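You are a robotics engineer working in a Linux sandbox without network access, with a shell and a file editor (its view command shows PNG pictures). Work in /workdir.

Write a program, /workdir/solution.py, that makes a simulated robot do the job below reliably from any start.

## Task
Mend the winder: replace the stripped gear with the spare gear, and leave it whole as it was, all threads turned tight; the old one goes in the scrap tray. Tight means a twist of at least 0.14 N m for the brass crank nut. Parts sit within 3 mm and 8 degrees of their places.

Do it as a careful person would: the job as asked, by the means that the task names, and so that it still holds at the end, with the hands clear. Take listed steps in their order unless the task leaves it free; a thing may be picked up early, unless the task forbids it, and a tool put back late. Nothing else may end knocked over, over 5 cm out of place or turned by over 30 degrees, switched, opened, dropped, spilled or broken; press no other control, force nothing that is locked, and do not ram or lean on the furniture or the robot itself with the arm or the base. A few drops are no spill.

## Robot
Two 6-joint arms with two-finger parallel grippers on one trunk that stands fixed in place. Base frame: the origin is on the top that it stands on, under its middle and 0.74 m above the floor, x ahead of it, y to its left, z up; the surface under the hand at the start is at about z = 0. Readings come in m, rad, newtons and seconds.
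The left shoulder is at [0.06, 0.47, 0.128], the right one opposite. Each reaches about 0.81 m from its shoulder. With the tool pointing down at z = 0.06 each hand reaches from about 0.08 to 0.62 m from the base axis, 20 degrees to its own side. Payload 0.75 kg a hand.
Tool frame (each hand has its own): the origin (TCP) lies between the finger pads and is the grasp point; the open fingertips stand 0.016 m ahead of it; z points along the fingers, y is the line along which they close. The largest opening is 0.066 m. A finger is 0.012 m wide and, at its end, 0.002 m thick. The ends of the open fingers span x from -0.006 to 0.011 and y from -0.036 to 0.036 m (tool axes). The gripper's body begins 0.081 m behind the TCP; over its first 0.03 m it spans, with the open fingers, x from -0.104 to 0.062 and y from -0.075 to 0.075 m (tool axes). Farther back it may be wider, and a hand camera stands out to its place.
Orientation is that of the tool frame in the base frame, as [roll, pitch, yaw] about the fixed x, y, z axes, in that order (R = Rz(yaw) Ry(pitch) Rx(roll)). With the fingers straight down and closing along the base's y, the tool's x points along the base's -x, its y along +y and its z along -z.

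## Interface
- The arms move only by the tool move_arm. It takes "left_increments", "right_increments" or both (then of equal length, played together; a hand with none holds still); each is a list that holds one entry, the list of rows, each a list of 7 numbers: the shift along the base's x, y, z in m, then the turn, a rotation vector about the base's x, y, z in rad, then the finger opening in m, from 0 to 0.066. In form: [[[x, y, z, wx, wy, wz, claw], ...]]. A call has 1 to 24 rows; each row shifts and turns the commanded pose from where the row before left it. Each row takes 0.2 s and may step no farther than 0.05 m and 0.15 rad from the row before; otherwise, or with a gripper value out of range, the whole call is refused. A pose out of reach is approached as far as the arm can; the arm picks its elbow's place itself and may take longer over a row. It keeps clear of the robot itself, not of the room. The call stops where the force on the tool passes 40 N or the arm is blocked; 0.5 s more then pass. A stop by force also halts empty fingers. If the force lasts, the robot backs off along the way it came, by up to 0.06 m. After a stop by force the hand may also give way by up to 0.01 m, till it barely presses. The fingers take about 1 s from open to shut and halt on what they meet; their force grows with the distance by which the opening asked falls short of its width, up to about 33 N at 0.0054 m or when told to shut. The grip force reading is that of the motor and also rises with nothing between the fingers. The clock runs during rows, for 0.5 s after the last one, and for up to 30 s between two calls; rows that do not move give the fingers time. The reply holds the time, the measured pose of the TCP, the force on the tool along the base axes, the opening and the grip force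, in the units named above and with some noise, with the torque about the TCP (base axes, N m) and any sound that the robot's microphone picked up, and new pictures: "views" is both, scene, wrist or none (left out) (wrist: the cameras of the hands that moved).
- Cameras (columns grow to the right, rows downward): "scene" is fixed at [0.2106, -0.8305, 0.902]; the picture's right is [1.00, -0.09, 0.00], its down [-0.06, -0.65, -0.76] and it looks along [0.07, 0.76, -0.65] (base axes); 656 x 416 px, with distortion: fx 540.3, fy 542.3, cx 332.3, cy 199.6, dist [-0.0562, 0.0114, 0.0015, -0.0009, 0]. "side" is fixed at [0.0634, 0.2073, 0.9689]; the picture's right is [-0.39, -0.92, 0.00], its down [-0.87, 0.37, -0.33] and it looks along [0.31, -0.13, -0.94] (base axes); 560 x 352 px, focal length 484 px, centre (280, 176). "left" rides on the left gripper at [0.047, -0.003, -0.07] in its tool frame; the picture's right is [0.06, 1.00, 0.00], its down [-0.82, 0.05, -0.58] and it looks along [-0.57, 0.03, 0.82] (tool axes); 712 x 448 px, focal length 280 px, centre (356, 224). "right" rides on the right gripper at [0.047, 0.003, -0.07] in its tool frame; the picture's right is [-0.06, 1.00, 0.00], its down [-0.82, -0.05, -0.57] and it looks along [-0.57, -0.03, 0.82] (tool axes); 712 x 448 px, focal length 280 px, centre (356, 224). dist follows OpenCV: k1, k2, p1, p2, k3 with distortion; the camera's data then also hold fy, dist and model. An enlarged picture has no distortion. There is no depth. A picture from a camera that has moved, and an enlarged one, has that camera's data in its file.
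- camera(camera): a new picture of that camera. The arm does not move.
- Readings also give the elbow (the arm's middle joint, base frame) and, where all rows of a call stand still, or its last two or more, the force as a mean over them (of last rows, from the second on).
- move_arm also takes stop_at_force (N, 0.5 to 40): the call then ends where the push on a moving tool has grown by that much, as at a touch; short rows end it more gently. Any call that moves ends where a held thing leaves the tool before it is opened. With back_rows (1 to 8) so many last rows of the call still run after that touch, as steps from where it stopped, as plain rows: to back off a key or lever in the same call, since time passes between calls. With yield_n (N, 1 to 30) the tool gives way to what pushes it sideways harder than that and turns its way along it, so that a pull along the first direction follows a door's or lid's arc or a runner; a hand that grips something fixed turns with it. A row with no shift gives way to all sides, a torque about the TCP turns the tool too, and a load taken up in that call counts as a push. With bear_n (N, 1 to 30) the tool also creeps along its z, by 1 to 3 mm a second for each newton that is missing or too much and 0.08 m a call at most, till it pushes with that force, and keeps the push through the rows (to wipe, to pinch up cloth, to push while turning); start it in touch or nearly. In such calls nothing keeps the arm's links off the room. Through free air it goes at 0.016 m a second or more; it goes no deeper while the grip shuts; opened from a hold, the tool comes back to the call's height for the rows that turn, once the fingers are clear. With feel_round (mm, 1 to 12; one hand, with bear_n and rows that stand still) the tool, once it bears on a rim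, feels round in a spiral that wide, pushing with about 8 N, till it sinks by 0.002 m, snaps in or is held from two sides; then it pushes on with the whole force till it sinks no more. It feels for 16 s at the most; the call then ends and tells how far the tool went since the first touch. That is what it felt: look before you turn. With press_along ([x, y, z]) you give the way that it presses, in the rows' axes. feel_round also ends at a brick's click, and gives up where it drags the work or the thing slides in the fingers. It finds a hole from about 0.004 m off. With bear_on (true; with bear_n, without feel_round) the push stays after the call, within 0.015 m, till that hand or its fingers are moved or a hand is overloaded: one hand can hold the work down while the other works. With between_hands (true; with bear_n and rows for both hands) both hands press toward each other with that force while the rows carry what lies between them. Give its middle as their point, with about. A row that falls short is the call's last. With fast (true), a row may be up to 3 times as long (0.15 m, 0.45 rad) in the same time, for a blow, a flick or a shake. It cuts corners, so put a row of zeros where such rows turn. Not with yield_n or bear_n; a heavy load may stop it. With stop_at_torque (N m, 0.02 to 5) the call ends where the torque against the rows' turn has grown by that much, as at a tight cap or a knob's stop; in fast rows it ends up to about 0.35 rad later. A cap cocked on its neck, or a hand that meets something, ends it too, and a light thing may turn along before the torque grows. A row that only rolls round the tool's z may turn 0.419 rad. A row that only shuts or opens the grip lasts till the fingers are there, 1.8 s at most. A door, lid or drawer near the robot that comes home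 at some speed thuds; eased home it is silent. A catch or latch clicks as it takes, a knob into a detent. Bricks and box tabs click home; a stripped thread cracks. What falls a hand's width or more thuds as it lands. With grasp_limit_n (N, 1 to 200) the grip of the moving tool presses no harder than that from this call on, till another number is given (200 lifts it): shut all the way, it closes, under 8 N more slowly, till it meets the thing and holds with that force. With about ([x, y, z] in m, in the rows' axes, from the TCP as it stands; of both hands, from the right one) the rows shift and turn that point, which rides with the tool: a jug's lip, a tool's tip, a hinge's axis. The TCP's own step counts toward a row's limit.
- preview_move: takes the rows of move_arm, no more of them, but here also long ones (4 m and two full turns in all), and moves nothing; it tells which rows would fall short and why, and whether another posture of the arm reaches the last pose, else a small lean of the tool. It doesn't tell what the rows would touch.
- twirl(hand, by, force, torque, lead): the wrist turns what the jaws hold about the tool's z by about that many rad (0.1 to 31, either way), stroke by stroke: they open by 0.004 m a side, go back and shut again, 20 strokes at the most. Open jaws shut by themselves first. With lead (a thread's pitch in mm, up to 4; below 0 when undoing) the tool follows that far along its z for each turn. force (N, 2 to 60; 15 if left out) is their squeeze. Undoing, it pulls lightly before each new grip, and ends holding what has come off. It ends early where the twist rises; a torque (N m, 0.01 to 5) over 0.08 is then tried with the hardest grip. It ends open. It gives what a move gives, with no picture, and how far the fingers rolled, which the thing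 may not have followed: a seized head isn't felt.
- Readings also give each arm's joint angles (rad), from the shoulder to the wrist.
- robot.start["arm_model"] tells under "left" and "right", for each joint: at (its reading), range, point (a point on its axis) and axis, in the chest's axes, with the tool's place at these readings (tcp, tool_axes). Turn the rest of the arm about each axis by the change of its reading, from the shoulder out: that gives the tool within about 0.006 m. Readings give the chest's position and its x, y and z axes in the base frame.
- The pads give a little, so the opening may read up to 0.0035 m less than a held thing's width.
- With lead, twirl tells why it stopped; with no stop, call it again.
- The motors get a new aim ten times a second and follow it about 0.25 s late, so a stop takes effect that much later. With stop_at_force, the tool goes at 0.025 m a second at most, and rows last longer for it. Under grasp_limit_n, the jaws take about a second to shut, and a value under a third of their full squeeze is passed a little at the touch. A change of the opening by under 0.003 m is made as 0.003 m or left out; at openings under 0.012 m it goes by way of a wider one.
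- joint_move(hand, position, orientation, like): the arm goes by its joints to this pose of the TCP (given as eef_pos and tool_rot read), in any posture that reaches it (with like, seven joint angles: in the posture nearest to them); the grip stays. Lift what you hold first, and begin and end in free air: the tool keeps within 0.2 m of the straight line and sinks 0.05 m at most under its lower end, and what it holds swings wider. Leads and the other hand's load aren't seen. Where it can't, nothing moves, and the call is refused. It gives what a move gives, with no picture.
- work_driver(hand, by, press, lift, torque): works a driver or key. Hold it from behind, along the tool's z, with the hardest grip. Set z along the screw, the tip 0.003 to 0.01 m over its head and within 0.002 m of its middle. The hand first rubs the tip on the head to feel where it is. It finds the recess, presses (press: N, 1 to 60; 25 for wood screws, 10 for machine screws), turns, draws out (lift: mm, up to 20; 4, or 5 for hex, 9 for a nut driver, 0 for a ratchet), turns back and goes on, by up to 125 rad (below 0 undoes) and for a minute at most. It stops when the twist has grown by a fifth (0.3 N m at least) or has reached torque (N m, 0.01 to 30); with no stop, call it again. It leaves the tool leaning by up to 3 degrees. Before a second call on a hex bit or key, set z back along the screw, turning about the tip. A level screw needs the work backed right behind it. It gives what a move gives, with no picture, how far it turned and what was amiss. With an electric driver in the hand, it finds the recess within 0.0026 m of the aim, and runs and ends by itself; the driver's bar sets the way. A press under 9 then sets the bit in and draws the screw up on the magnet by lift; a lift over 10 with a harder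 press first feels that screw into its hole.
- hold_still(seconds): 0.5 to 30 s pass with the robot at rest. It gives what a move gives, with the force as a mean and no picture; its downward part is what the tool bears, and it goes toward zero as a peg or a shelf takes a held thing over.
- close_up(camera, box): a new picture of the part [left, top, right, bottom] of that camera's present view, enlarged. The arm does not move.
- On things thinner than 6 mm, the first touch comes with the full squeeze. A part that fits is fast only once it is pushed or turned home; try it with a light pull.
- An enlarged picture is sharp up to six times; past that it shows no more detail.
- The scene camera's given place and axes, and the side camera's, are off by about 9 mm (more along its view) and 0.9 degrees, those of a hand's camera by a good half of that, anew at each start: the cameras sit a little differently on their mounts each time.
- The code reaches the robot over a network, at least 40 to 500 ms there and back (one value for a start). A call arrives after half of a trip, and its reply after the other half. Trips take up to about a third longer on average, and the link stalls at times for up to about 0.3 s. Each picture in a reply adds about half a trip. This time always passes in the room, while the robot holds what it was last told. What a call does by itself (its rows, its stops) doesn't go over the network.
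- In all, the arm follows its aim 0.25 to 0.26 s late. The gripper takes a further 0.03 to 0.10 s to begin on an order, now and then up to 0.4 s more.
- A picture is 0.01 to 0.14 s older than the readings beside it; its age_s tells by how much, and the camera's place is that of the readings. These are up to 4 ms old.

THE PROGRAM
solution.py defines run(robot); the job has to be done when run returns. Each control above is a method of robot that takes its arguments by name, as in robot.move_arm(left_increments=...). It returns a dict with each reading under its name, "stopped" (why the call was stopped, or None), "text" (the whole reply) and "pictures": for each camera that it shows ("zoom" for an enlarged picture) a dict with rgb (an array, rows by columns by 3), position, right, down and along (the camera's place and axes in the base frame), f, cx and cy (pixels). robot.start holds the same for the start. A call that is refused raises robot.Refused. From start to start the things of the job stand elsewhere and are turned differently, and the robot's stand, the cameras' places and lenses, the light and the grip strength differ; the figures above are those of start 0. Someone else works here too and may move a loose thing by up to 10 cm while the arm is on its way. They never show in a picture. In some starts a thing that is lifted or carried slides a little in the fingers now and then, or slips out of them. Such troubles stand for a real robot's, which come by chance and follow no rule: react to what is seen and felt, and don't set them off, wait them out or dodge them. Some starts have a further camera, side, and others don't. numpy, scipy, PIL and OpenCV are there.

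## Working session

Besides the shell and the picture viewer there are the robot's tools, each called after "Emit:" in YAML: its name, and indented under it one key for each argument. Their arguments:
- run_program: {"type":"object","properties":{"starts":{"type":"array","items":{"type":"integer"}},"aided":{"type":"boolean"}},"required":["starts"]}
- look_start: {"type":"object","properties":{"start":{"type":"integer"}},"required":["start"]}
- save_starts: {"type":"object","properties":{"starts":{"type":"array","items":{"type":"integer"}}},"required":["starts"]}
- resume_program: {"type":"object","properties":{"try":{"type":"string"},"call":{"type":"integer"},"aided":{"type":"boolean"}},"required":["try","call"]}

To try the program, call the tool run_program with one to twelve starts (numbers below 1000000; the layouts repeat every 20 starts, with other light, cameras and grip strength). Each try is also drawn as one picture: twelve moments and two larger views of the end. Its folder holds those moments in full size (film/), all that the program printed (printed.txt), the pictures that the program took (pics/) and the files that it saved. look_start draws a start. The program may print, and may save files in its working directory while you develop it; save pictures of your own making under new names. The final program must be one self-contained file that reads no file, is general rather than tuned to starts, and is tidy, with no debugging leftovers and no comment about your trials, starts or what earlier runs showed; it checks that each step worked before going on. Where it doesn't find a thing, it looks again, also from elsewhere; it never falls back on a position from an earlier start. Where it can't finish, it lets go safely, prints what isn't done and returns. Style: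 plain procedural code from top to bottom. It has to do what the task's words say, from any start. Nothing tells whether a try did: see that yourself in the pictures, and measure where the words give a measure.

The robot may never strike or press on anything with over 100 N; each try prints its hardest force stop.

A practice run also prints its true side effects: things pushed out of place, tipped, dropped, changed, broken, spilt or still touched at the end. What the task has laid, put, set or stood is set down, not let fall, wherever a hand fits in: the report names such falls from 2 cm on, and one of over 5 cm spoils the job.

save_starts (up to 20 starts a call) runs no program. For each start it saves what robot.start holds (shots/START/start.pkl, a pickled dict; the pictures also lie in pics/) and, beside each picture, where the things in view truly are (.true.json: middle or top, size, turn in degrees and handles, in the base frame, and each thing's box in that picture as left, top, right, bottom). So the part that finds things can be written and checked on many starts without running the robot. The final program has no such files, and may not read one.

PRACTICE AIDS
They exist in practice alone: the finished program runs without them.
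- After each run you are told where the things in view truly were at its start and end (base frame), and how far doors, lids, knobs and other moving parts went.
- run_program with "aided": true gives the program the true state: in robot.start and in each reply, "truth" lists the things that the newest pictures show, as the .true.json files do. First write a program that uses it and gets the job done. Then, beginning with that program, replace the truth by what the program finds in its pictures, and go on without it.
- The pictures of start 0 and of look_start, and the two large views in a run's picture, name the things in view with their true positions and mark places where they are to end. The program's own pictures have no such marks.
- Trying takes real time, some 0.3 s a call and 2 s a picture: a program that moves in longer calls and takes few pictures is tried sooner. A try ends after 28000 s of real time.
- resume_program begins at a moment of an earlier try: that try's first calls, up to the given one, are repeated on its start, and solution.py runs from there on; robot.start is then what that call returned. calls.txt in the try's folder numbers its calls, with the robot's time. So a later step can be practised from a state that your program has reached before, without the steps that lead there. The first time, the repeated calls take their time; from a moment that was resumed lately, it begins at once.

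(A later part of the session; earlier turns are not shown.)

```bash
cd /workdir && cat dev/p2_arm.py
```

```text
from p1_geom import *
from dbg import note, keep, mm, checkpoint, stat
#---8<---

# ---------------------------------------------------------------- the arms
# The motors' readings are some millimetres and degrees off. Every hand picture that shows the grid refines a
# linear model of that error. Each joint sags under the arm's weight and stops short of its command by its
# friction; the commands make up for both, and end in the middle of the friction's band, where nothing creeps.

JOINTS = [0, 1, 3, 4, 5, 6]
TIP = upright(0.0, 0.0, 0.016)
WIDE = 0.066
WRIST = 0.216
LONGEST = 0.592
FRICTION = np.array([2.8, 10, 4.3, 2.3, 3.8, 3.3]) * 1e-3
SCATTER = np.array([0.6] * 3 + [2.0] * 3) * 1e-3
SAG = np.array([0, 0.052, 0.02, 0, 0, 0])
ERROR_SIZE = np.array([0.025] * 6 + [0.002] * 3 + [0.01] * 3 + [0.008] * 3 + [0.008] * 3 + [0.04] * 4)
ERROR_DRIFT = np.array([0] * 6 + [1e-4] * 3 + [4e-4] * 3 + [0] * 10)


def tool_reading(reply, name):
    return pose(Rotation.from_euler('xyz', reply[name + '_tool_rot']).as_matrix(), reply[name + '_eef_pos'])


def make_arm(robot, name, mat):
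    start = robot.start
    model, chest = start['arm_model'][name], pose(np.transpose(start['chest axes']), start['chest position'])
    tool = pose(chest[:3, :3] @ np.transpose(model['tool_axes']), apply(chest, model['tcp']))
    arm = Record(robot=robot, name=name, mat=mat, zero=np.array(model['at'])[JOINTS], zero_tool=tool,
                 limits=np.array(model['range'])[JOINTS], points=apply(chest, model['point'])[JOINTS],
                 axes=unit(np.array(model['axis'])[JOINTS] @ chest[:3, :3].T),
                 claw=WIDE, error=np.zeros(len(ERROR_SIZE)), doubt=np.diag(ERROR_SIZE ** 2), held=None, hold=None,
                 mount=inv(tool_reading(start, name)) @ given_pose(start['pictures'][name]))
    arm.grip = inv(arm.mount) @ TIP
    take_readings(arm, start)
    arm.command = chain(arm, at_rest(arm, arm.q))[0]
    return arm


def chain(arm, q):
    """The tool's pose as read at these joint angles, and each joint's place and axis."""
    T, points, axes = np.eye(4), [], []
    for point, axis, rot in zip(arm.points, arm.axes, turn(arm.axes * (q - arm.zero)[:, None])):
        points.append(apply(T, point))
        axes.append(T[:3, :3] @ axis)
        T = T @ pose(rot, point - rot @ point)
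    return T @ arm.zero_tool, np.array(points), np.array(axes)


def jacobian(points, axes, at):
    return np.vstack([np.cross(axes, at - points).T, axes.T])


def at_rest(arm, q):
    """The joint command under which the arm would rest at q if it had no friction."""
    _, points, axes = chain(arm, q)
    return q - SAG * np.sum(np.cross(points[4] - points, -UP) * axes, 1)


def friction_at(arm, q):
    """How far each joint stops short of its command; that grows with its load."""
    return FRICTION + 0.4 * np.abs(at_rest(arm, q) - q)


def error_terms(T, points, axes):
    """How the grip's pose answers to joint offsets, the hand's and the stand's seat, and the links' sag."""
    J, rot, none = jacobian(points, axes, T[:3, 3]), T[:3, :3], np.zeros((3, 3))
    lever = np.sum(np.cross((points[4] + T[:3, 3]) / 2 - points, -UP) * axes, 1)
    return np.hstack([J, np.block([[rot, none], [none, rot]]), np.eye(6)[:, :3],
                      jacobian(np.zeros((3, 3)), np.eye(3), T[:3, 3]), (J * lever)[:, 1:5]])


def true_grip(arm, q):
    T, points, axes = chain(arm, q)
    T = T @ TIP
    return moved(T, error_terms(T, points, axes) @ arm.error), points, axes


def solve_joints(arm, goal, q, forward=true_grip):
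    """Joint angles near q that bring the grip (or, with forward=chain, the tool as read) to the goal."""
    for _ in range(60):
        T, points, axes = forward(arm, q)
        miss, J = gap(goal, T), jacobian(points, axes, T[:3, 3])
        if np.abs(miss).max() < 2e-5:
            break
        step = np.linalg.solve(J.T @ J + 1e-5 * np.eye(6), J.T @ miss)
        q = q + step * min(1.0, 0.3 / np.abs(step).max())
    return q


def take_readings(arm, reply):
    arm.q = solve_joints(arm, tool_reading(reply, arm.name), np.array(reply[arm.name + '_joint angles'])[JOINTS], chain)
    arm.opening = reply[arm.name + '_grip_width']


def grip_pose(arm):
    return true_grip(arm, arm.q)[0]


def learn_error(arm, camera, covariance):
    T, points, axes = chain(arm, arm.q)
    T, seen = T @ TIP, camera @ arm.grip
    lever = np.eye(6)
    lever[:3, 3:] = np.cross(np.eye(3), seen[:3, 3] - camera[:3, 3]).T
    noise = lever @ covariance @ lever.T + np.diag([1.5e-4] * 3 + [8e-4] * 3) ** 2
    terms, doubt = error_terms(T, points, axes), arm.doubt + np.diag(ERROR_DRIFT ** 2)
    spread, news = terms @ doubt @ terms.T + noise, gap(seen, T) - terms @ arm.error
    if news @ np.linalg.solve(spread, news) > 400:
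        arm.doubt = doubt + np.diag(10 * ERROR_DRIFT) ** 2
        return False
    gain = doubt @ terms.T @ np.linalg.inv(spread)
    arm.error, arm.doubt = arm.error + gain @ news, doubt - gain @ terms @ doubt
    return True


def hand_view(arm, reply):
    """The hand camera's picture in a reply, with the camera's true pose."""
    picture = reply['pictures'][arm.name]
    view = make_view(picture, grip_pose(arm) @ inv(arm.grip), arm.opening, arm.grip)
    found = grid_pose(view, arm.mat.phase)
    if found is not None and learn_error(arm, *found):
        sharp = np.diag(found[1])[:3].max() < 3e-4 ** 2
        view.T, view.exact = found[0] if sharp else grip_pose(arm) @ inv(arm.grip), True
    view.given = given_pose(picture)
    return view


def look(arm):
    view = hand_view(arm, send(arm, [arm.command], views='wrist'))
    if arm.held is not None:
        arm.held.T = view.T @ arm.grip @ arm.hold
    keep(view)  #DEV
    return view


def enlarge(arm, view, point, size):
    """An enlarged picture of what lies within size of the point, the hand not having moved since the view."""
    h, w = view.rgb.shape[:2]
    half = np.array([w / h, 1.0]) * np.clip(view.f * size / apply(inv(view.T), point)[2], h / 12, h / 2.2)
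    middle = np.clip(project(view, point), half, np.array([w, h]) - half)
    box = [int(round(v)) for v in np.r_[middle - half, middle + half]]
    picture = arm.robot.close_up(camera=arm.name, box=box)['pictures']['zoom']
    return keep(make_view(picture, view.T @ inv(view.given) @ given_pose(picture), view.opening, view.grip))  #DEV
    return make_view(picture, view.T @ inv(view.given) @ given_pose(picture), view.opening, view.grip)


def send(arm, commands, claws=None, **options):
    """Play these commanded tool poses, one a row."""
    claws = [arm.claw] * len(commands) if claws is None else claws
    rows, previous = [], arm.command
    for command, claw in zip(commands, claws):
        step = gap(command, previous)
        rolling = norm(step[:3]) < 1e-6 and norm(np.cross(step[3:], command[:3, 2])) < 1e-4
        parts = int(max(norm(step[:3]) / 0.048, norm(step[3:]) / (0.41 if rolling else 0.145))) + 1
        for left in range(parts, 0, -1):
            row = (step / parts if rolling else gap(command, arm.command) / left)
            row = np.r_[row[:3].round(4), row[3:].round(3)]
            rows.append([*map(float, row), float(np.clip(claw, 0, WIDE))])
            arm.command = moved(arm.command, row)
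        previous = command
    arm.claw = claws[-1]
    for first in range(0, len(rows), 24):
        reply = arm.robot.move_arm(**{arm.name + '_increments': [rows[first:first + 24]]}, **options)
        take_readings(arm, reply)
        if reply['stopped']:
            arm.command = tool_reading(reply, arm.name)
            if 'stop_at_torque' in options and 'torque' in reply['stopped']:
                return reply
            raise Mishap(f'the {arm.name} arm was stopped: {reply["stopped"]}')
        if arm.held is not None and arm.opening < arm.held.width - 0.005:
            raise Mishap(f'the {arm.held.name} has left the fingers')
    return reply


def span(arm, T):
    """How far the wrist lies from the shoulder in this grip pose, or in each of these."""
    return np.linalg.norm(T[..., :3, 3] - WRIST * T[..., :3, 2] - arm.points[1], axis=-1)


def bearing(arm, T):
    return np.arctan2(T[..., 1, 3] - arm.points[1][1], T[..., 0, 3] - arm.points[1][0])


def twist(arm, T):
    """The last joint's turn in this grip pose."""
    return wrap(heading_of(T) - bearing(arm, T))


def within_reach(arm, T):
    """The pose, leaning outward if the arm would be too short for it."""
    axis = np.cross(T[:3, 3] - arm.points[1], UP)
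    for lean in np.arange(0, 0.7, 0.004):
        leaning = pose(turn(unit(axis) * lean) @ T[:3, :3], T[:3, 3])
        if span(arm, leaning) < LONGEST:
            return leaning
    raise Failed(f'the {arm.name} arm cannot reach {T[:3, 3].round(2)}')


def line_of_poses(arm, start, goal, step):
    """Poses along the straight line to the goal, turning the way that the last joint allows."""
    spin = wrap(bearing(arm, goal) - bearing(arm, start)) + twist(arm, goal) - twist(arm, start)
    rest = gap(goal, pose(turn(UP * spin) @ start[:3, :3], start[:3, 3]))
    count = int(max(norm(rest[:3]) / step, (abs(spin) + norm(rest[3:])) / min(0.13, 12 * step))) + 1
    return np.array([pose(turn(UP * spin * (s - 1)) @ turn(rest[3:] * s) @ turn(UP * spin) @ start[:3, :3],
                          start[:3, 3] + s * rest[:3]) for s in np.arange(1, count + 1) / count])


def follow(arm, path, learn=True, relax=True, dwell=1, least=0.001, **options):
    """Take the joints along the path, and from where they end learn how far the command has drifted."""
    mark, way, orders = path[0], np.zeros(6), []
    for i, q in enumerate(path[1:]):
        ahead = path[min(i + 3, len(path) - 1)] - mark
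        going = np.abs(ahead) > least
        way = np.where(going, np.sign(ahead), way)
        if i == 0:
            orders.append(at_rest(arm, mark) + way * friction_at(arm, mark))
        mark = np.where(going, q, mark)
        orders.append(at_rest(arm, mark) + way * friction_at(arm, mark))
    orders += orders[-1:] * dwell + [at_rest(arm, mark)] * relax
    reply = send(arm, [chain(arm, order)[0] for order in orders], **options)
    stat(arm, path, mark, way, learn, relax, dwell)  #DEV
    if learn:
        miss, went = arm.q - mark, (arm.q - path[0]) * way
        band = np.where(way == 0, friction_at(arm, mark), 0)
        drift = np.where((way == 0) | (went > 0.002), 0.5, 0.8) * (miss - np.clip(miss, -band, band))
        arm.command = chain(arm, orders[-1] + drift)[0]
    return reply


def move(arm, goal, step=0.025, **options):
    """Take the grip straight to the goal, by at most step a row."""
    path = [arm.q]
    for T in line_of_poses(arm, grip_pose(arm), goal, step):
        path.append(solve_joints(arm, within_reach(arm, T), path[-1]))
    return follow(arm, np.array(path), **options)


def settle(arm, goal, across=0.0006, angle=0.015):
    """Bring the grip about this near to the goal, stirring as few joints as will do."""
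    goal = within_reach(arm, goal)
    for attempt in range(12):
        allowed = np.array([across, across, 0.001] + [angle] * 3) * (1 + 0.12 * max(attempt - 2, 0))
        T, points, axes = true_grip(arm, arm.q)
        miss, J = gap(goal, T) / allowed, jacobian(points, axes, T[:3, 3])
        if max(norm(miss[:2]), abs(miss[2]), norm(miss[3:])) < 1:
            break
        scatter, best = np.linalg.solve(J, np.diag(SCATTER)), None
        for used in map(np.array, itertools.product((False, True), repeat=6)):
            A = J * used / allowed[:, None]
            change = np.linalg.solve(A.T @ A + np.eye(6), A.T @ miss)
            left = np.abs(miss - A @ change)
            cost = np.sum((A @ scatter) ** 2) + np.sum(left ** 2) + 60 * np.sum(np.maximum(left - 0.55, 0))
            if used.any() and (best is None or cost < best[0]):
                best = cost, change
        follow(arm, np.array([arm.q, arm.q + best[1]]), least=1e-5)
    note('  settled', attempt, mm(gap(grip_pose(arm), goal)))  #DEV


def swing(arm, q, dz):
    """The joint angles after the shoulder alone has raised the grip by dz."""
    T, points, axes = true_grip(arm, q)
    return q + np.eye(6)[1] * dz / jacobian(points, axes, T[:3, 3])[2, 1]


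def over(arm, goal, height):
    """The pose from which the shoulder alone lowers the grip by height to the goal."""
    return true_grip(arm, swing(arm, solve_joints(arm, within_reach(arm, goal), arm.q), height))[0]


def dip(arm, angle=0.022):
    """Lower the grip by the shoulder alone, which presses gently and straight; tells whether it went."""
    before, step = arm.q, unit(swing(arm, arm.q, -0.01) - arm.q) * angle
    follow(arm, np.linspace(before, before + step, 4), learn=False, least=1e-5)
    note('  dip', angle, round((arm.q - before) @ step / angle ** 2, 2), round(grip_pose(arm)[2, 3] * 1e3, 1))  #DEV
    return (arm.q - before) @ step > 0.3 * angle ** 2


def set_fingers(arm, opening, **options):
    return send(arm, [arm.command] * 2, [opening] * 2, **options)


def calibrate_hands(arms):
    """Find each hand's fingers in its camera, and tie the mat's grid to the base frame."""
    waves = np.zeros(2, complex)
    for arm in arms:
        picture = arm.robot.start['pictures'][arm.name]
        arm.grip, share = fit_grip([make_view(picture, np.eye(4), arm.opening)], arm.grip)
        view = make_view(picture, grip_pose(arm) @ inv(arm.grip))
        found = grid_pose(view, np.zeros(2))
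        if found is not None:
            waves += np.exp(2j * np.pi / GRID * gap(grip_pose(arm), found[0] @ arm.grip)[:2])
    arms[0].mat.phase = np.angle(waves) * GRID / (2 * np.pi)
    return [hand_view(arm, arm.robot.start) for arm in arms]
```

```bash
cd /workdir && cat dev/p3_model.py dev/p5_room.py
```

```text
from p2_arm import *
#---8<---

# ---------------------------------------------------------------- fitting shapes to pictures
# A thing is a list of solids (blocks and drums, in millimetres) with a pose. A solid's edges are sought by
# their change of 'colour', by 'any' change where it is shiny, or not at all; rough is the size of its teeth.

COLOURS = {'mat': (95, 150, 115), 'wood': (215, 195, 160), 'red': (195, 55, 50), 'white': (225, 220, 210),
           'black': (50, 47, 47), 'brass': (190, 145, 35), 'hole': (45, 35, 25), 'steel': (150, 148, 145),
           'felt': (150, 142, 145), 'blue': (160, 185, 215), 'amber': (220, 165, 85), 'shade': (110, 100, 90)}


def block(colour, x0, x1, y0, y1, z0, z1, edges='colour', rough=0.0):
    return Record(round=False, colour=colour, edges=edges, rough=rough / 1000,
                  size=np.array([x0, x1, y0, y1, z0, z1]) / 1000)


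def drum(colour, x, y, r0, r1, z0, z1, edges='colour', rough=0.0):
    return Record(round=True, colour=colour, edges=edges, rough=rough / 1000,
                  size=np.array([x, y, r0, r1, z0, z1]) / 1000)


def shift_group(group, T):
    """Give the first thing this pose, and take the others along."""
    change = T @ np.linalg.inv(group[0].T)
    for item in group:
        item.T = change @ item.T


def distance_to(solid, eye, d):
    """How far along each ray the solid begins, in its own frame."""
    with np.errstate(divide='ignore', invalid='ignore'):
        if not solid.round:
            ends = (solid.size.reshape(3, 2).T[:, None] - eye) / d
            near, far = ends.min(0).max(1), ends.max(0).min(1)
            return np.where((near < far) & (near > 0), near, np.inf)
        x, y, r0, r1, z0, z1 = solid.size
        o, taper = eye[:2] - [x, y], (r1 - r0) / (z1 - z0)
        r, dr = r0 + taper * (eye[2] - z0), taper * d[:, 2]
        a, b = np.sum(d[:, :2] ** 2, 1) - dr ** 2, d[:, :2] @ o - r * dr
        wall = (-b - np.sqrt(b * b - a * (o @ o - r * r))) / a
        height = eye[2] + wall * d[:, 2]
        best = np.where((height > z0) & (height < z1) & (wall > 0), wall, np.inf)
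        for z, radius in ((z0, r0), (z1, r1)):
            t = (z - eye[2]) / d[:, 2]
            on_lid = (np.linalg.norm(o + t[:, None] * d[:, :2], axis=1) < radius) & (t > 0)
            best = np.where(on_lid, np.minimum(best, t), best)
        return best


def cast(view, things, pixels):
    """For each pixel, the number of the solid that shows there (the last number is the mat), and its depth."""
    d, depths = rays(view, pixels), []
    for item in things:
        camera = inv(item.T) @ view.T
        depths += [distance_to(solid, camera[:3, 3], d @ camera[:3, :3].T) for solid in item.solids]
    depths = np.array(depths + [np.full(len(d), 99.0)])
    return depths.argmin(0), depths.min(0)


def outline_of(solid, eye, spacing):
    """Points along a solid's edges, with the edges' directions."""
    points, tangents, lines = [], [], []
    if solid.round:
        x, y, r0, r1, z0, z1 = solid.size
        for r, z in ((r0, z0), (r1, z1))[int(z1 - z0 < 2e-4):]:
            count = max(12, int(2 * np.pi * r / spacing))
            a = np.arange(count) * 2 * np.pi / count
            points.append(np.column_stack([x + r * np.cos(a), y + r * np.sin(a), 0 * a + z]))
            tangents.append(np.column_stack([-np.sin(a), np.cos(a), 0 * a]))
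        graze = (r0 + (r1 - r0) * (eye[2] - z0) / (z1 - z0)) / max(np.hypot(eye[0] - x, eye[1] - y), 1e-6)
        if abs(graze) < 0.98:
            for a in np.arctan2(eye[1] - y, eye[0] - x) + np.array([-1, 1]) * np.arccos(graze):
                lines.append([[x + r * np.cos(a), y + r * np.sin(a), z] for r, z in ((r0, z0), (r1, z1))])
    else:
        corners = np.stack(np.meshgrid(*solid.size.reshape(3, 2), indexing='ij'), -1).reshape(8, 3)
        lines = [[corners[i], corners[i + k]] for k in (1, 2, 4) for i in range(8) if not i & k]
    for a, b in np.array(lines).reshape(-1, 2, 3):
        count = int(norm(b - a) / spacing)
        points.append(a + np.outer((np.arange(count) + 1) / (count + 1), b - a))
        tangents.append(np.tile(unit(b - a), (count, 1)))
    return np.vstack(points), np.vstack(tangents)


def expected_edges(view, group, others):
    """The group's edges that should show in the view, in its first thing's frame, with the change across each."""
    things = list(group) + list(others)
    solids = [solid for item in things for solid in item.solids]
    rows, number = [], 0
    for item in group:
        eye = apply(inv(item.T), view.T[:3, 3])
        for solid in item.solids:
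            if solid.edges:
                points, tangents = outline_of(solid, eye, max(4 * norm(eye - UP * solid.size[5]) / view.f, 0.0006))
                rows.append(np.column_stack([apply(item.T, points), tangents @ item.T[:3, :3].T, [number] * len(points)]))
            number += 1
    rows = np.vstack(rows)
    pixels, normals = edge_normals(view, rows[:, :3], rows[:, 3:6])
    depth = apply(inv(view.T), rows[:, :3])[:, 2]
    keep = inside(view, pixels, 2) & (depth > 0.02) & ~behind_fingers(view, pixels)
    rows, pixels, normals, depth = rows[keep], pixels[keep], normals[keep], depth[keep]
    owner = rows[:, 6].astype(int)
    palette = np.array([COLOURS[solid.colour] for solid in solids] + [COLOURS['mat']], float)
    shown, depths = cast(view, things, np.vstack([pixels + k * normals for k in (0.3, -0.3, 2, -2)]))
    shown, depths = shown.reshape(4, -1), depths.reshape(4, -1)
    keep = ((shown[0] == owner) != (shown[1] == owner)) & (depths[:2].min(0) > depth - 0.004)
    keep &= np.all(palette[shown[:2]] == palette[shown[2:]], axis=(0, 2))
    change = palette[shown[0]] - palette[shown[1]]
    change -= 0.55 * change.mean(1, keepdims=True)
    shiny = np.array([solid.edges == 'any' for solid in solids])[owner]
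    keep &= (np.linalg.norm(change, axis=1) > 30) | shiny
    back = inv(group[0].T)
    return Record(points=apply(back, rows[keep, :3]), tangents=rows[keep, 3:6] @ back[:3, :3].T, owner=owner[keep],
                  change=unit(change[keep]), shiny=shiny[keep], rough=np.array([s.rough for s in solids])[owner[keep]])


def match_edges(view, edges, T, reach):
    """Each edge point's place and normal, how far along that the picture's edge lies, and how sure that is."""
    points = apply(T, edges.points)
    pixels, normals = edge_normals(view, points, edges.tangents @ T[:3, :3].T)
    limit = reach + edges.rough * view.f / apply(inv(view.T), points)[:, 2]
    span = int(limit.max())
    slope = slopes(view, pixels, normals, span)
    response = np.where(edges.shiny[:, None], 0.6 * np.linalg.norm(slope, axis=2), np.einsum('nkc,nc->nk', slope, edges.change))
    away = np.abs(np.linspace(-span, span, response.shape[1])) / limit[:, None]
    offset, strength = peak(response * np.exp(-0.35 * away ** 2 * (reach > 3)) * (away < 1.01), span)
    return points, normals, offset, np.clip((strength - 2) / 6, 0, 1)


RESTING = np.array([0.02, 0.02, 1e-5, 1e-5, 1e-5, 0.5])


def fit_shape(views, group, others=(), slack=RESTING, within=0.006, prior=None):
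    """Move the group till its edges lie on those in the views; gives the share of its edges that were found.

    slack is how far it may lie from the prior pose, in shifts and turns, or the covariance of these."""
    lead = group[0]
    prior = lead.T.copy() if prior is None else prior
    firm = np.linalg.inv(slack) if np.ndim(slack) == 2 else np.diag(1 / np.asarray(slack) ** 2)
    for stage, part in enumerate((1, 1, 0.7, 0.5, 0.3, 0.2, 0.1, 0.05, 0.05)):
        if stage % 2 == 0:
            expected = [expected_edges(view, group, others) for view in views]
        info, pull, found = firm.copy(), firm @ gap(prior, lead.T), [np.zeros(8)]
        for view, edges in zip(views, expected):
            if len(edges.points):
                scale = view.f / norm(view.T[:3, 3] - apply(lead.T, edges.points.mean(0)))
                reach = int(np.clip(part * within * scale, 3, 30))
                points, normals, offset, sure = match_edges(view, edges, lead.T, reach)
                sharp = max(0.35 * reach, 1.5e-4 * scale) + 2 * edges.rough * scale
                weight = sure / (1 + (offset / sharp) ** 2) ** 2 / (4 * sharp ** 2)
                J = edge_rows(view, points, normals, lead.T[:3, 3])
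                info, pull = info + J.T @ (J * weight[:, None]), pull + J.T @ (weight * offset)
                found.append(sure * (np.abs(offset) < max(1.3, 5e-4 * scale) + edges.rough * scale))
        shift_group(group, moved(lead.T, np.linalg.solve(info, pull)))
    return float(np.mean(np.concatenate(found)))


def search(views, group, middle, radius, count=4):
    """The likeliest poses, with their scores, within radius of middle and at the group's present height."""
    lead = group[0]
    turns = [0.0] if all(solid.round for solid in lead.solids) else np.arange(36) * np.pi / 18
    size = max(norm(footprint(solid, 0.01)[0, :2]) for solid in lead.solids)
    cell = float(np.clip(size / 14, 0.0015, 0.006))
    sky = Record(T=pose(np.diag([1.0, -1, -1]), lead.T[:3, 3] + 5 * UP), f=20 / (2.5 * cell), centre=np.array([500, 500]),
                 rgb=np.zeros((1000, 1000, 0)), grip=None)
    edges = expected_edges(sky, group, [])
    points = apply(lead.T, edges.points) - [*lead.T[:2, 3], 0]
    normals = np.cross(edges.tangents @ lead.T[:3, :3].T, UP) * 1.3 * cell
    usable = np.flatnonzero(edges.change.any(1) & (np.linalg.norm(normals, axis=1) > cell))
    n, pad = int(radius / cell), int(np.abs(points[:, :2]).max() * 1.5 / cell) + 4
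    steps = np.arange(-n - pad, n + pad + 1) * cell
    ground = np.stack(np.meshgrid(middle[0] + steps, middle[1] + steps, [0.0], indexing='ij'), -1)[:, :, 0]
    total, seen = np.zeros((2, len(turns), 2 * n + 1, 2 * n + 1), np.float32)
    for view in views:
        layers = {}
        for i in usable:
            key = (round(points[i, 2], 3), *edges.change[i].round(1))
            if key not in layers:
                pixels = project(view, ground + UP * key[0]).astype(np.float32)
                layer = cv2.remap(view.soft @ np.float32(key[1:]) / 30, pixels[..., 0], pixels[..., 1], cv2.INTER_LINEAR)
                layers[key] = np.where(inside(view, pixels) & ~behind_fingers(view, pixels), layer, np.float32('nan'))
            probes = np.einsum('kab,sb->ksa', turn(np.outer(turns, UP)), [points[i] + normals[i], points[i] - normals[i]])
            for k, pair in enumerate(np.rint(probes[..., :2] / cell).astype(int) + pad):
                a, b = (layers[key][u:u + 2 * n + 1, v:v + 2 * n + 1] for u, v in pair)
                step = a - b
                seen[k] += step == step
                total[k] += np.fmax(np.minimum(step, 1), -1) + (step != step)
    score, places = total / (seen + 0.7 * len(usable)), []
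    for _ in range(count):
        k, u, v = np.unravel_index(np.argmax(score), score.shape)
        T = pose(turn(UP * turns[k]) @ lead.T[:3, :3], ground[u + pad, v + pad] + UP * lead.T[2, 3])
        places.append((float(score[k, u, v]), T))
        near = np.abs(wrap(np.asarray(turns) - turns[k])) < 0.6
        score[near, max(u - 5, 0):u + 6, max(v - 5, 0):v + 6] = -1
    return places, 2 * cell


def footprint(solid, spacing):
    """Points round a solid's lower rim, in their order."""
    if solid.round:
        x, y, r0, r1, z0, _ = solid.size
        a = np.linspace(0, 2 * np.pi, max(8, int(7 * r0 / spacing)), endpoint=False)
        return np.column_stack([x + max(r0, r1) * np.cos(a), y + max(r0, r1) * np.sin(a), 0 * a + z0])
    x0, x1, y0, y1, z0, _ = solid.size
    corners = np.array([[x1, y1, z0], [x0, y1, z0], [x0, y0, z0], [x1, y0, z0]])
    return np.vstack([np.linspace(a, b, int(norm(b - a) / spacing) + 1, endpoint=False)
                      for a, b in zip(corners, np.roll(corners, -1, 0))])


def find_shape(views, group, others, middle, radius):
    """Put the group where it fits the views best; gives the share of its edges that were found."""
    places, within = search(views, group, middle, radius)
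    fits = []
    for score, T in places:
        shift_group(group, T)
        share = fit_shape(views, group, others, RESTING, within + 0.002)
        fits.append((share * score, share, group[0].T))
    _, share, T = max(fits, key=lambda fit: fit[0])
    shift_group(group, T)
    return share
from p4_parts import *
#---8<---

# ---------------------------------------------------------------- room on the bench
# The bench is a map of cells. What is not bare mat, the blue tray's floor or a known thing counts as an
# obstacle: a low one where it is small, and one that rises steeply where it is large.

CELL = 0.005
BENCH = np.stack(np.meshgrid(np.arange(-0.1, 0.75, CELL), np.arange(-0.8, 0.8, CELL), [0.0], indexing='ij'), -1)[:, :, 0]
TRAY_FLOOR = 0.005
LEVEL = 0.01


def cells_of(points):
    cells = np.rint((points[..., :2] - BENCH[0, 0, :2]) / CELL).astype(int)
    return np.clip(cells, 0, np.array(BENCH.shape[:2]) - 1)


def shadow(points):
    """The cells under the hull of these points."""
    hull = cv2.convexHull(np.ascontiguousarray(cells_of(points)[:, ::-1], np.int32))
    return cv2.fillConvexPoly(np.zeros(BENCH.shape[:2], np.uint8), hull, 1) > 0


def rims(solid, spacing=0.012):
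    low = footprint(solid, spacing)
    return np.vstack([low, low + UP * (solid.size[5] - solid.size[4])])


def distance_from(mask):
    return cv2.distanceTransform((~mask).astype(np.uint8), cv2.DIST_L2, 5) * CELL


def heights_of(things):
    heights = np.zeros(BENCH.shape[:2])
    for item in things:
        for solid in item.solids:
            points = apply(item.T, rims(solid))
            heights = np.maximum(heights, shadow(points) * points[:, 2].max())
    return heights


def map_bench(shop, views):
    clear = np.zeros(BENCH.shape[:2], bool)
    for view in views:
        pixels = project(view, BENCH)
        clear |= inside(view, pixels) & ~behind_fingers(view, pixels) & is_mat(sample(view.soft, pixels))
    clear = distance_from(distance_from(~clear) > CELL) < 1.5 * CELL
    clear |= distance_from(heights_of(standing(shop)) > 0) < 2.5 * CELL
    clear = distance_from(distance_from(clear) > CELL) > CELL
    tray = heights_of([shop.tray]) > 0 if shop.tray.place else np.zeros_like(clear)
    large = distance_from(distance_from(clear | tray) > 0.075) < 0.075
    shop.obstacles = np.where(clear, 0, np.minimum(0.028 + 2 * distance_from(~large), 0.27))
    shop.obstacles[tray] = np.where(distance_from(~tray) > 0.02, 0, 0.013)[tray]
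    shop.ground = tray * TRAY_FLOOR


def ground_under(shop, points):
    return shop.ground[tuple(np.moveaxis(cells_of(points), -1, 0))]


def standing(shop, but=()):
    """The winder and those parts that are known to stand somewhere."""
    return [item for item in shop.items if item.place in ('winder', 'bench') and all(item is not b for b in but)]


def room_around(shop, but=(), also=()):
    """For each level and cell, how far off the nearest obstacle is."""
    things = standing(shop, but) + list(also) + [shop.scrap] * (shop.scrap.place is not None)
    heights, room = np.maximum(shop.obstacles, heights_of(things)), []
    for z in np.arange(0, 0.4, LEVEL):
        beside = np.minimum(distance_from(heights > z + 0.002), 1.0)
        room.append(np.minimum(beside, room[-1] + LEVEL) if room else beside)
    return np.array(room, np.float32)


def clearance(room, poses, points):
    """How far each point lies from an obstacle, in each pose."""
    world = apply_each(poses, points)
    cells = cells_of(world)
    return room[np.clip(world[..., 2] / LEVEL + 0.25, 0, len(room) - 1).astype(int), cells[..., 0], cells[..., 1]]


def hand_points(opening):
    """Points on the fingers, the camera and the underside of the gripper's body, in the grip frame."""
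    points = [[x, side * y, -h] for h in (0, 0.02, 0.04, 0.06, 0.08) for x in (-0.002 - 0.36 * h, 0.008 + 0.2 * h)
              for y in {opening / 2, opening / 2 + 0.45 * h} for side in (-1, 1)]
    points += [[x, y, -0.078] for x in (0.035, 0.06) for y in (-0.02, 0, 0.02)]
    points += [[x, y, -0.097] for x in np.linspace(-0.104, 0.062, 8) for y in np.linspace(-0.075, 0.075, 7)]
    return np.array(points)


def part_points(item):
    return np.vstack([rims(solid) for solid in item.solids] + [np.zeros((1, 3))])


def awkwardness(arm, room, poses, opening, sweep=0.0):
    """How badly each grip pose suits the arm, for nearness to obstacles and to the ends of its reach."""
    crowding = np.exp(-clearance(room, poses, hand_points(opening)) / 0.012)
    radius = np.linalg.norm(poses[:, :2, 3] - arm.points[1][:2], axis=1)
    turned = np.abs(twist(arm, poses)) + sweep
    return (3 * crowding.max(1) + 0.3 * crowding.sum(1) + 0.05 * turned + 20 * np.maximum(turned - 2.7, 0)
            + 50 * np.maximum(span(arm, poses) - 0.565, 0) + 30 * np.maximum(0.22 - radius, 0))


def easiest(arm, room, poses, opening, sweep=0.0):
    return int(np.argmin(awkwardness(arm, room, np.array(poses), opening, sweep)))


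def reaches(arm, point):
    return span(arm, fingers_down(point, 0.0)) < LONGEST - 0.008


def free_spot(shop, arm, item, hold, taker=None):
    """A pose in which to set the part down: on the blue tray or out of the way, or within the taker's reach."""
    room = room_around(shop, [item], [spot for name, spot in shop.reserved.items() if name != item.name and not taker])
    points = BENCH[::3, ::3].reshape(-1, 3)
    points = points + UP * ground_under(shop, points)[:, None]
    points = points[(np.linalg.norm(points - arm.points[1], axis=1) < 0.6) & (room[0][tuple(cells_of(points).T)] > 0.02)]
    poses = np.tile([upright(yaw=yaw) for yaw in ROUND], (len(points), 1, 1))
    poses[:, :3, 3] = np.repeat(points, len(ROUND), axis=0)
    grips = poses @ inv(hold)
    margin = clearance(room, poses, part_points(item) * [1, 1, 0]).min(1)
    if not np.any(margin > 0.012):
        raise Failed(f'there is no room to set the {item.name} down')
    cost = awkwardness(arm, room, grips, item.opening) + 50 * (margin <= 0.012) + 2 * np.exp(-margin / 0.015)
    if taker:
        cost += 60 * np.maximum(span(taker, grips) - 0.555, 0) + 2 * span(taker, grips) + span(arm, grips)
    else:
        cost += 8 * np.maximum(span(arm, grips) - 0.46, 0) - (poses[:, 2, 3] > 0)
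        cost += 2 * np.linalg.norm(poses[:, :2, 3] - shop.base.T[:2, 3], axis=1)
    return poses[np.argmin(cost)]


def reserve(shop, arm, item, taker=None):
    spot = thing(item.name, item.solids)
    spot.T = free_spot(shop, arm, item, inv(fingers_down(item.grasp, item.headings[0])), taker)
    shop.reserved[item.name] = spot


def other_arm(shop, arm):
    return shop.arms[shop.arms[0] is arm]


def travel(shop, arm, goal, **options):
    """Up, across and down to the goal, no higher than it takes to clear what is on the bench."""
    here, room, points = grip_pose(arm), room_around(shop), hand_points(arm.claw if arm.held is None else arm.opening)
    if arm.held is not None:
        points = np.vstack([points, apply(arm.hold, part_points(arm.held))])
    line = line_of_poses(arm, here, goal, 0.01)
    for height in np.arange(max(here[2, 3], goal[2, 3]), 0.4, 0.01):
        line[:, 2, 3] = height
        if clearance(room, line, points).min() > 0.017:
            break
    if height > here[2, 3] + 0.004:
        move(arm, raised(here, height - here[2, 3]), 0.02, dwell=0, relax=False, learn=False)
    if height > goal[2, 3] + 0.004:
        move(arm, line[-1], 0.035)
    return move(arm, goal, 0.035 if height <= goal[2, 3] + 0.004 else 0.02, **options)
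```

```bash
cd /workdir && cat dev/p7_job.py; cat dev/g3.py dev/g4.py; cat dev/util.py dev/dbg.py dev/lg.sh
```

```text
from p6_handle import *
#---8<---

# ---------------------------------------------------------------- the nut
# The crank's knob leaves the fingers a quarter of a turn, so the nut is turned in strokes. Where it turns hard,
# the strokes are short and the nut lies in the middle of the pads, so that it cannot roll out of them.

SWEEP = 0.81
SHORT = 0.45
THREAD = 0.0078
STROKE = 0.00125 * SWEEP / np.pi
PADS_MIDDLE = 0.003
TIGHT = 0.18


def nut_heading(shop, arm, way):
    """The hand's heading, in the nut's frame, at which a stroke begins; way is 1 to undo and -1 to tighten."""
    nut = shop.nut
    nut.T = upright(*nut.T[:3, 3], yaw_of(shop.crank.T))
    poses = [nut.T @ grasp_of(nut, heading) for heading in (0.0, np.pi)]
    return np.pi * easiest(arm, room_around(shop, [nut]), poses, nut.opening, SWEEP) - way * SWEEP


def nut_height(shop):
    """How far the nut stands over the crank."""
    return shop.nut.T[2, 3] - shop.nut.seat[2, 3] + THREAD


def stroke(arm, nut, angle, **options):
    """Shut, turn, open and turn back; tells whether the twist ended the turn."""
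    start = arm.command
    send(arm, [start], [0.0])
    if abs(arm.opening - nut.width) > 0.003:
        raise Mishap('the fingers have missed the nut')
    reply = send(arm, [start @ upright(yaw=-angle)], **options)
    note('  stroke', round(angle, 2), reply[arm.name + '_moment'][2], round(arm.opening * 1e3, 1), round(arm.q[5], 3), bool(reply['stopped']))  #DEV
    send(arm, [start @ upright(yaw=yaw_of(inv(start) @ arm.command)), start], [nut.opening] * 2)
    return bool(reply['stopped'])


def undo_nut(shop, arm):
    nut, heading = shop.nut, nut_heading(shop, arm, 1)
    approach(shop, arm, nut, grasp_of(nut, heading, PADS_MIDDLE))
    sight_part(shop, arm, nut)
    first = nut_height(shop)
    for _ in range(14):
        if nut_height(shop) < first + 0.0007:
            settle(arm, nut.T @ grasp_of(nut, heading, PADS_MIDDLE))
            for _ in range(2):
                stroke(arm, nut, SHORT)
            sight_part(shop, arm, nut)
            settle(arm, nut.T @ grasp_of(nut, heading))
        needed = max(2, int((THREAD - nut_height(shop)) / STROKE) + 3)
        for _ in range(min(needed, 5)):
            stroke(arm, nut, 2 * SWEEP)
        sight_part(shop, arm, nut)
        note('nut height', round(nut_height(shop) * 1e3, 2))  #DEV
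        settle(arm, nut.T @ grasp_of(nut, heading))
        if needed <= 5 and nut_height(shop) > THREAD - 0.0015:
            return
    raise Failed('the nut does not come undone')


def tighten_nut(shop, arm):
    nut, heading = shop.nut, nut_heading(shop, arm, -1)
    approach(shop, arm, nut, grasp_of(nut, heading))
    for _ in range(14):
        seated = any(stroke(arm, nut, -2 * SWEEP, stop_at_torque=0.1) for _ in range(5))
        sight_part(shop, arm, nut)
        note('nut height', round(nut_height(shop) * 1e3, 2))  #DEV
        if seated and nut_height(shop) < 0.0015:
            settle(arm, nut.T @ grasp_of(nut, heading, PADS_MIDDLE))
            if sum(stroke(arm, nut, -SHORT, stop_at_torque=TIGHT) for _ in range(3)) >= 2:
                return
        settle(arm, nut.T @ grasp_of(nut, heading))
    raise Failed('the nut does not come tight')


# ---------------------------------------------------------------- the job

def make_shop(robot):
    shop, mat = make_things(), Record(phase=None)
    shop.arms = [make_arm(robot, name, mat) for name in ('left', 'right')]
    shop.items = [shop.base, shop.large, shop.pinion, shop.old, shop.spare, shop.cover, shop.cone, shop.crank, shop.nut]
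    for item in shop.items[1:]:
        item.T = item.seat.copy()
    shop.nut.T, shop.spare.T = raised(shop.nut.seat, -THREAD), upright(z=TRAY_FLOOR)
    shop.reserved, shop.lost = {}, None
    shop.obstacles, shop.ground = np.zeros((2,) + BENCH.shape[:2])
    shop.views = calibrate_hands(shop.arms)
    return shop


def take_stock(shop):
    """Find the winder, the spare gear and the trays, and map the room on the bench."""
    for arm in sorted(shop.arms, key=lambda arm: -side_of(arm) * grip_pose(arm)[1, 3]):
        withdraw(shop, arm)
    winder = [item for item in shop.items if item is not shop.spare]
    for turned in (0.0, 0.5, -0.5):
        shop.views += survey(shop, turned)
        for group in (winder, [shop.scrap], [shop.spare], [shop.tray]):
            if group[0].place is None:
                share = find_shape(shop.views, group, standing(shop), (0.3, 0.0), 0.5)
                note('found', group[0].name, round(share, 2), mm(group[0].T))  #DEV
                for item in group if share > SEEN else []:
                    item.place = 'winder' if group is winder else 'bench'
        missing = [item.name for item in (shop.base, shop.scrap, shop.spare) if item.place is None]
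        if not missing:
            return map_bench(shop, shop.views)
    raise Failed(f'the {missing[0]} cannot be found')


def plan_room(shop, arm):
    """Keep room free for passing the gears between the hands, and for the large parts."""
    if not all(reaches(arm, item.T[:3, 3]) for item in (shop.spare, shop.scrap)):
        reserve(shop, arm, shop.spare, other_arm(shop, arm))
    reserve(shop, arm, shop.cover)
    reserve(shop, arm, shop.cone)


def measure_shank(shop, arm, gear):
    """Look from beside the gear's square shank how it is turned."""
    top = apply(gear.T, [0, 0, 0.05])
    heading = bearing(arm, gear.T)
    travel(shop, arm, fingers_down(top + apply(upright(yaw=heading), [0.01, 0, 0.035]), heading))
    view = look(arm)
    sight(shop, arm, on_winder(shop), [view], RESTING)
    views, was, fits = [view, enlarge(arm, view, top, 0.025)], gear.T.copy(), []
    for yaw in (0, -0.5, 0.5):
        gear.T = was @ upright(yaw=yaw)
        share = fit_shape(views, [gear], standing(shop, [gear]), np.array([4e-4] * 2 + [1e-5] * 3 + [0.3]), 0.003)
        fits.append((share, yaw_of(gear.T) - yaw_of(was)))
    note('shank', gear.name, [(round(s, 2), round(np.degrees(y), 1)) for s, y in fits])  #DEV
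    gear.T = was @ upright(yaw=wrap(max(fits)[1], np.pi / 2))


def remove_nut(shop, arm):
    if shop.nut.place == 'winder':
        undo_nut(shop, arm)
        pick_up(shop, arm, shop.nut)
    carry(shop, arm, shop.nut, park)


def scrap_gear(shop, arm):
    carry(shop, arm if reaches(arm, shop.scrap.T[:3, 3]) else other_arm(shop, arm), shop.old, put_in_scrap)


def mount(shop, arm, item):
    if arm.held is None and item.place == 'bench' and (item is shop.cone or item is shop.crank):
        measure_shank(shop, arm, shop.pinion if item is shop.cone else shop.large)
    carry(shop, arm, item, fit_on)


def steps_of(shop):
    arm = nearest_arm(shop.arms, shop.base.T[:3, 3])
    return ([('take the nut off', remove_nut, arm)]
            + [(f'take the {item.name} off', carry, arm, item, park) for item in (shop.crank, shop.cone, shop.cover)]
            + [('put the stripped gear in the scrap tray', scrap_gear, arm)]
            + [(f'fit the {item.name}', mount, arm, item) for item in (shop.spare, shop.cover, shop.cone, shop.crank, shop.nut)]
            + [('tighten the nut', tighten_nut, arm)])


def clear_hand(shop, arm):
    back_off(shop, arm)
    if arm.held is not None:
        park(shop, arm, arm.held)
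    withdraw(shop, arm)


def run(robot):
    shop, steps = make_shop(robot), [('mend the winder',)]
    try:
        persist(shop, take_stock)
        steps = steps_of(shop)
        plan_room(shop, nearest_arm(shop.arms, shop.base.T[:3, 3]))
        while steps:
            checkpoint(shop, steps[0][0])  #DEV
            persist(shop, *steps[0][1:])
            steps.pop(0)
        print('The winder is mended, and the stripped gear is in the scrap tray.')
    except (Failed, robot.Refused) as trouble:
        print(f'Stopping, because {trouble}. Not done: {", ".join(step[0] for step in steps)}.')
        note('FAILED', trouble, traceback.format_exc()[-900:])  #DEV
    shop.lost = None
    for arm in shop.arms:
        try:
            persist(shop, clear_hand, arm)
        except (Failed, robot.Refused) as trouble:
            print(f'The {arm.name} hand is not clear, because {trouble}.')
from p7_job import *
from util import *; from dbg import *
import re
S=[]
for d in sorted(glob.glob('../runs/02[35]_*')):
    run=d[8:]; cnt=0; last=None
    for l in open(d+'/out.txt'):
        m=re.match(r'\d+ v(\d+) (?:sight|  free) (stripped|spare) gear ([\d.]+) (?:\w+ )?\[(\S+) (\S+) (\S+)',l)
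        if m and float(m.group(3))>0.6 and int(m.group(1))!=last:
            n=last=int(m.group(1)); f=glob.glob(f'{d}/views/{n:03d}_*Z.pkl')
            if not f: continue
            p=np.array(m.groups()[3:],float)/1000; v=loadview(f[0]); key='old' if m.group(2)=='stripped' else 'spare'
            T0=truth(int(run.split('start')[1])%20)
            z=0.016 if p[2]>0.012 else 0.004 if np.linalg.norm(p[:2]-T0['scrap tray']['centre'][:2])<0.04 else 0.005 if np.linalg.norm(p[:2]-T0['yellow spares tray']['centre'][:2])<0.02 else 0.0
            tag=(run,key,z,'pick' in f[0])
            if sum(s[0]==tag for s in S)<1: S.append((tag,n,p,f[0],glob.glob(f'{d}/views/{n-1:03d}_*.pkl')[0]))
pickle.dump(S,open('../tmp/gs.pkl','wb')); print(len(S))
from p7_job import *
from util import *; from dbg import *
S=pickle.load(open('../tmp/gs.pkl','rb')); D=[(s,loadview(s[4]),loadview(s[3])) for s in S]
def trial(hub,bore,rim,bedge='colour',show=False):
    out={}
    for (tag,n,p,_,_),v0,v in D:
        t=make_things()
        for k,(T,pl) in v.things.items(): getattr(t,k).T=T.copy(); getattr(t,k).place=pl
        g=getattr(t,tag[1]); c=g.solids[0].colour
        g.solids=[drum(c,0,0,rim,rim,0,10,rough=1.5),drum(c,0,0,8.6,8.6,10,15.95,edges=None)]+([drum(c,0,0,hub,hub,15.95,16,edges='any')] if hub else [])+[drum('shade',0,0,bore,bore,16,16.05,bedge)]
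        oth=[t.base,t.large,t.pinion] if tag[2]>0.01 else []
        g.T=upright(p[0]+0.001,p[1]-0.001,tag[2]+0.002); s=fit_shape([v0,v],[g],oth,LOOSE)
        out.setdefault((tag[1],tag[2]>0.01,tag[3]),[]).append(((g.T[2,3]-tag[2])*1e3,s,np.degrees(tilt_of(g.T))))
    print(hub,bore,rim,bedge)
    for k,a in sorted(out.items()):
        a=np.array(a); print('  ',k,len(a),'dz %.1f +- %.1f [%.1f %.1f] share %.2f min %.2f tilt %.1f'%(a[:,0].mean(),a[:,0].std(),a[:,0].min(),a[:,0].max(),a[:,1].mean(),a[:,1].min(),a[:,2].max()))
trial(0,4.3,21.0); trial(8.6,4.3,21.0)
import json,glob,pickle,sys,cv2,numpy as np
sys.path.insert(0,'/workdir/tmp')
from mont import mont
np.set_printoptions(precision=2,suppress=True,linewidth=200)
def loadpic(path):
    p=json.load(open(path[:-4]+'.json'))
    p={k:(np.array(v) if isinstance(v,list) else v) for k,v in p.items()}
    p['rgb']=cv2.imread(path)[...,::-1].copy()
    return p
def shot(i): return pickle.load(open(f'/workdir/shots/{i}/start.pkl','rb'))
def truth(i):
    T={}
    for f in glob.glob(f'/workdir/shots/{i}/pics/*.true.json'):
        for t in json.load(open(f))['things']: T[t['name']]=t
    return T
def overlay(view,things,im=None,others=()):
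    from p3_model import expected_edges,project,apply,match_edges
    im=view.rgb[...,::-1].copy() if im is None else im
    for t in things:
        e=expected_edges(view,[t],[o for o in list(things)+list(others) if o is not t])
        if not len(e.points): continue
        P,_,off,sure=match_edges(view,e,t.T,3); sc=view.f/np.linalg.norm(P.mean(0)-view.T[:3,3])
        for u,o,s,r in zip(project(view,apply(t.T,e.points)),off,sure,e.rough):
            cv2.circle(im,(int(u[0]*16),int(u[1]*16)),14,(255,255,0) if abs(o)<max(1.3,5e-4*sc)+r*sc and s>0.5 else (255,0,255),-1,cv2.LINE_AA,4)
    return im
def fit_sizes(obs,free,rounds=(0.003,0.002,0.001,0.0005,0.0004)):
    """obs: list of (view, things). free: list of (name,[(solid,index,sign)...]) sizes or (name,thing,axis) poses"""
    from p3_model import expected_edges,project,apply,match_edges,edge_normals,outline_of,inv,moved,norm
    def bump(f,d):
        if len(f)==2:
            for s,i,sg in f[1]: s.size[i]+=sg*d
        else:
            for t in (f[1] if isinstance(f[1],list) else [f[1]]):
                e=np.zeros(6); e[f[2]]=d; t.T=t.T@moved(np.eye(4),e)
    def locate(solid,pts):
        s=solid.size
        if solid.round:
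            h=(pts[:,2]-s[4])/(s[5]-s[4]); a=np.arctan2(pts[:,1]-s[1],pts[:,0]-s[0])
            def f():
                s=solid.size; r=s[2]+h*(s[3]-s[2]); return np.column_stack([s[0]+r*np.cos(a),s[1]+r*np.sin(a),s[4]+h*(s[5]-s[4])])
        else:
            lo,hi=s[0::2].copy(),s[1::2].copy(); h=(pts-lo)/(hi-lo)
            def f(): s=solid.size; return s[0::2]+h*(s[1::2]-s[0::2])
        return f
    for w in rounds:
        C=[]
        for v,ts in obs:
            for t in ts:
                e=expected_edges(v,[t],[o for o in ts if o is not t])
                if not len(e.points): continue
                sc=v.f/norm(v.T[:3,3]-apply(t.T,e.points.mean(0))); reach=int(np.clip(w*sc,3,30))
                P,N,off,sure=match_edges(v,e,t.T,reach); sh=max(0.35*reach,1.5e-4*sc)+2*e.rough*sc
                for i in np.unique(e.owner):
                    m=e.owner==i; C.append((v,t,locate(t.solids[i],e.points[m]),N[m],off[m],(sure/(1+(off/sh)**2)**2/sh**2)[m]))
        pred=lambda:np.concatenate([np.sum(project(v,apply(t.T,f()))*N,1) for v,t,f,N,_,_ in C])
        p0=pred(); J=[]
        for f in free: bump(f,1e-5); J.append((pred()-p0)/1e-5); bump(f,-1e-5)
        J=np.array(J).T; off=np.concatenate([c[4] for c in C]); W=np.concatenate([c[5] for c in C])
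        H=J.T@(J*W[:,None])+np.diag([1/0.002**2 if len(f)==2 or f[2]<3 else 100 for f in free]); d=np.linalg.solve(H,J.T@(W*off))
        for f,x in zip(free,d): bump(f,x)
    sd=np.sqrt(np.diag(np.linalg.inv(H)))*1000
    print('  '.join(f"{f[0]}={f[1][0][0].size[f[1][0][1]]*1000:.2f}({s:.2f})" for f,s in zip(free,sd) if len(f)==2))
def rectify(view,T,z,x0,x1,y0,y1,px=12,grid=5):
    """view laid on the plane z (mm) of frame T; x right, y up"""
    from p1_geom import project,apply
    xs=np.arange(x0,x1,1/px); ys=np.arange(y1,y0,-1/px); X,Y=np.meshgrid(xs,ys)
    u=project(view,apply(T,np.stack([X,Y,0*X+z],-1)/1000)).astype(np.float32)
    im=cv2.remap(view.rgb[...,::-1].copy(),u[...,0],u[...,1],cv2.INTER_LINEAR)
    im=(255*(im/255.)**0.7).astype(np.uint8)
    if grid:
      for x in range(int(np.ceil(x0/grid))*grid,int(x1)+1,grid):
        for y in range(int(np.ceil(y0/grid))*grid,int(y1)+1,grid):
            cv2.circle(im,(int((x-x0)*px),int((y1-y)*px)),1,(255,255,0),-1)
        if x%10==0: cv2.putText(im,str(x),(int((x-x0)*px)-8,12),0,0.4,(255,0,255))
    return im
def V(run,n):
    from dbg import loadview
    return loadview(glob.glob(f'/workdir/runs/{run}*/views/{n:03d}_*.pkl')[0])
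"""dev helpers used inside runs"""
import pickle,os,numpy as np,cv2,time
from scipy.spatial.transform import Rotation
N=[0]; ROBOT=[None]; OUT=[None]; T0=time.time()
def note(*a):
    if ROBOT[0] is None: print(*a); return
    if OUT[0] is None: OUT[0]=open('out.txt','w')
    print(f'{ROBOT[0].n} v{N[0]}',*a,file=OUT[0],flush=True)
def mm(T):
    T=np.asarray(T)
    v=np.r_[T[:3,3]*1000,np.degrees(Rotation.from_matrix(T[:3,:3]).as_euler('xyz'))] if T.ndim==2 else np.r_[T[:3]*1000,np.degrees(T[3:])]
    return '['+' '.join(f'{x:.1f}' for x in v[:3])+' |'+''.join(f' {x:.1f}' for x in v[3:])+']'
def keep(view,tag=None):
    if ROBOT[0] is None: return view
    if tag is None:
        import inspect
        st=[f.function for f in inspect.stack(0)[1:6]]; tag=[f for f in st if f not in('look','enlarge','look_closely','sight_part')][0]+'Z'*(st[0]=='enlarge')
    os.makedirs('views',exist_ok=True); N[0]+=1
    d={k:v for k,v in vars(view).items() if k!='soft'}
    d['rgb']=cv2.imencode('.png',d['rgb'])[1]
    if SHOP[0] is not None: d['things']={k:(v.T.copy(),v.place) for k,v in vars(SHOP[0]).items() if hasattr(v,'solids')}
    pickle.dump(d,open(f'views/{N[0]:03d}_{tag.replace(" ","")}.pkl','wb')); return view
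SHOP=[None]
def loadview(path):
    from types import SimpleNamespace
    d=pickle.load(open(path,'rb'))
    if d['rgb'].ndim<3: d['rgb']=cv2.imdecode(d['rgb'],1)
    d['soft']=cv2.GaussianBlur(d['rgb'].astype(np.float32),(0,0),0.8)
    return SimpleNamespace(**d)
def checkpoint(shop,name):
    SHOP[0]=shop
    if ROBOT[0] is None: return
    note('==',name,f'sim {ROBOT[0].t:.0f} wall {time.time()-T0:.0f}')
    for a in shop.arms: a.robot=None
    shop.views=[]; pickle.dump((shop,name),open(f's{ROBOT[0].n}.pkl','wb'))
    for a in shop.arms: a.robot=ROBOT[0]
def restore(robot,path):
    """the saved shop, with the present shapes and facts"""
    from p4_parts import make_things
    shop,name=pickle.load(open(path,'rb'))
    for a in shop.arms: a.robot=robot
    for k,t in vars(make_things()).items():
        if hasattr(shop,k): vars(getattr(shop,k)).update({f:v for f,v in vars(t).items() if f not in('T','place')})
        else: setattr(shop,k,t)
    SHOP[0]=shop
    return shop,name
def save_state(arms,extra=None,name='state'):
    pickle.dump(([{k:v for k,v in vars(a).items() if k!='robot'} for a in arms],extra),open(name+'.pkl','wb'))
def load_state(robot,path):
    from types import SimpleNamespace
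    A,extra=pickle.load(open(path,'rb'))
    return [SimpleNamespace(robot=robot,**a) for a in A],extra

def stat(arm,path,mark,way,learn,relax,dwell):
    if ROBOT[0] is None: return
    import inspect
    with open('stat.pkl','ab') as f: pickle.dump(dict(n=ROBOT[0].n,arm=arm.name,q0=path[0],rows=len(path),mark=mark,way=way,q=arm.q,learn=learn,relax=relax,dwell=dwell,held=arm.held and arm.held.name,by=[x.function for x in inspect.stack(0)[2:5]]),f)
#!/bin/sh
# lg.sh RUN 'from-pattern' [n]
grep -v "  stroke\|  dip\|ODD\|sight winder" /workdir/runs/$1/out.txt | sed -n "/$2/,\$p" | head -${3:-60} | sed 's/| -\?0.0 -\?0.0 /|/g; s/ True//; s/the commanded pose.*//' | cut -c1-${4:-150}
```

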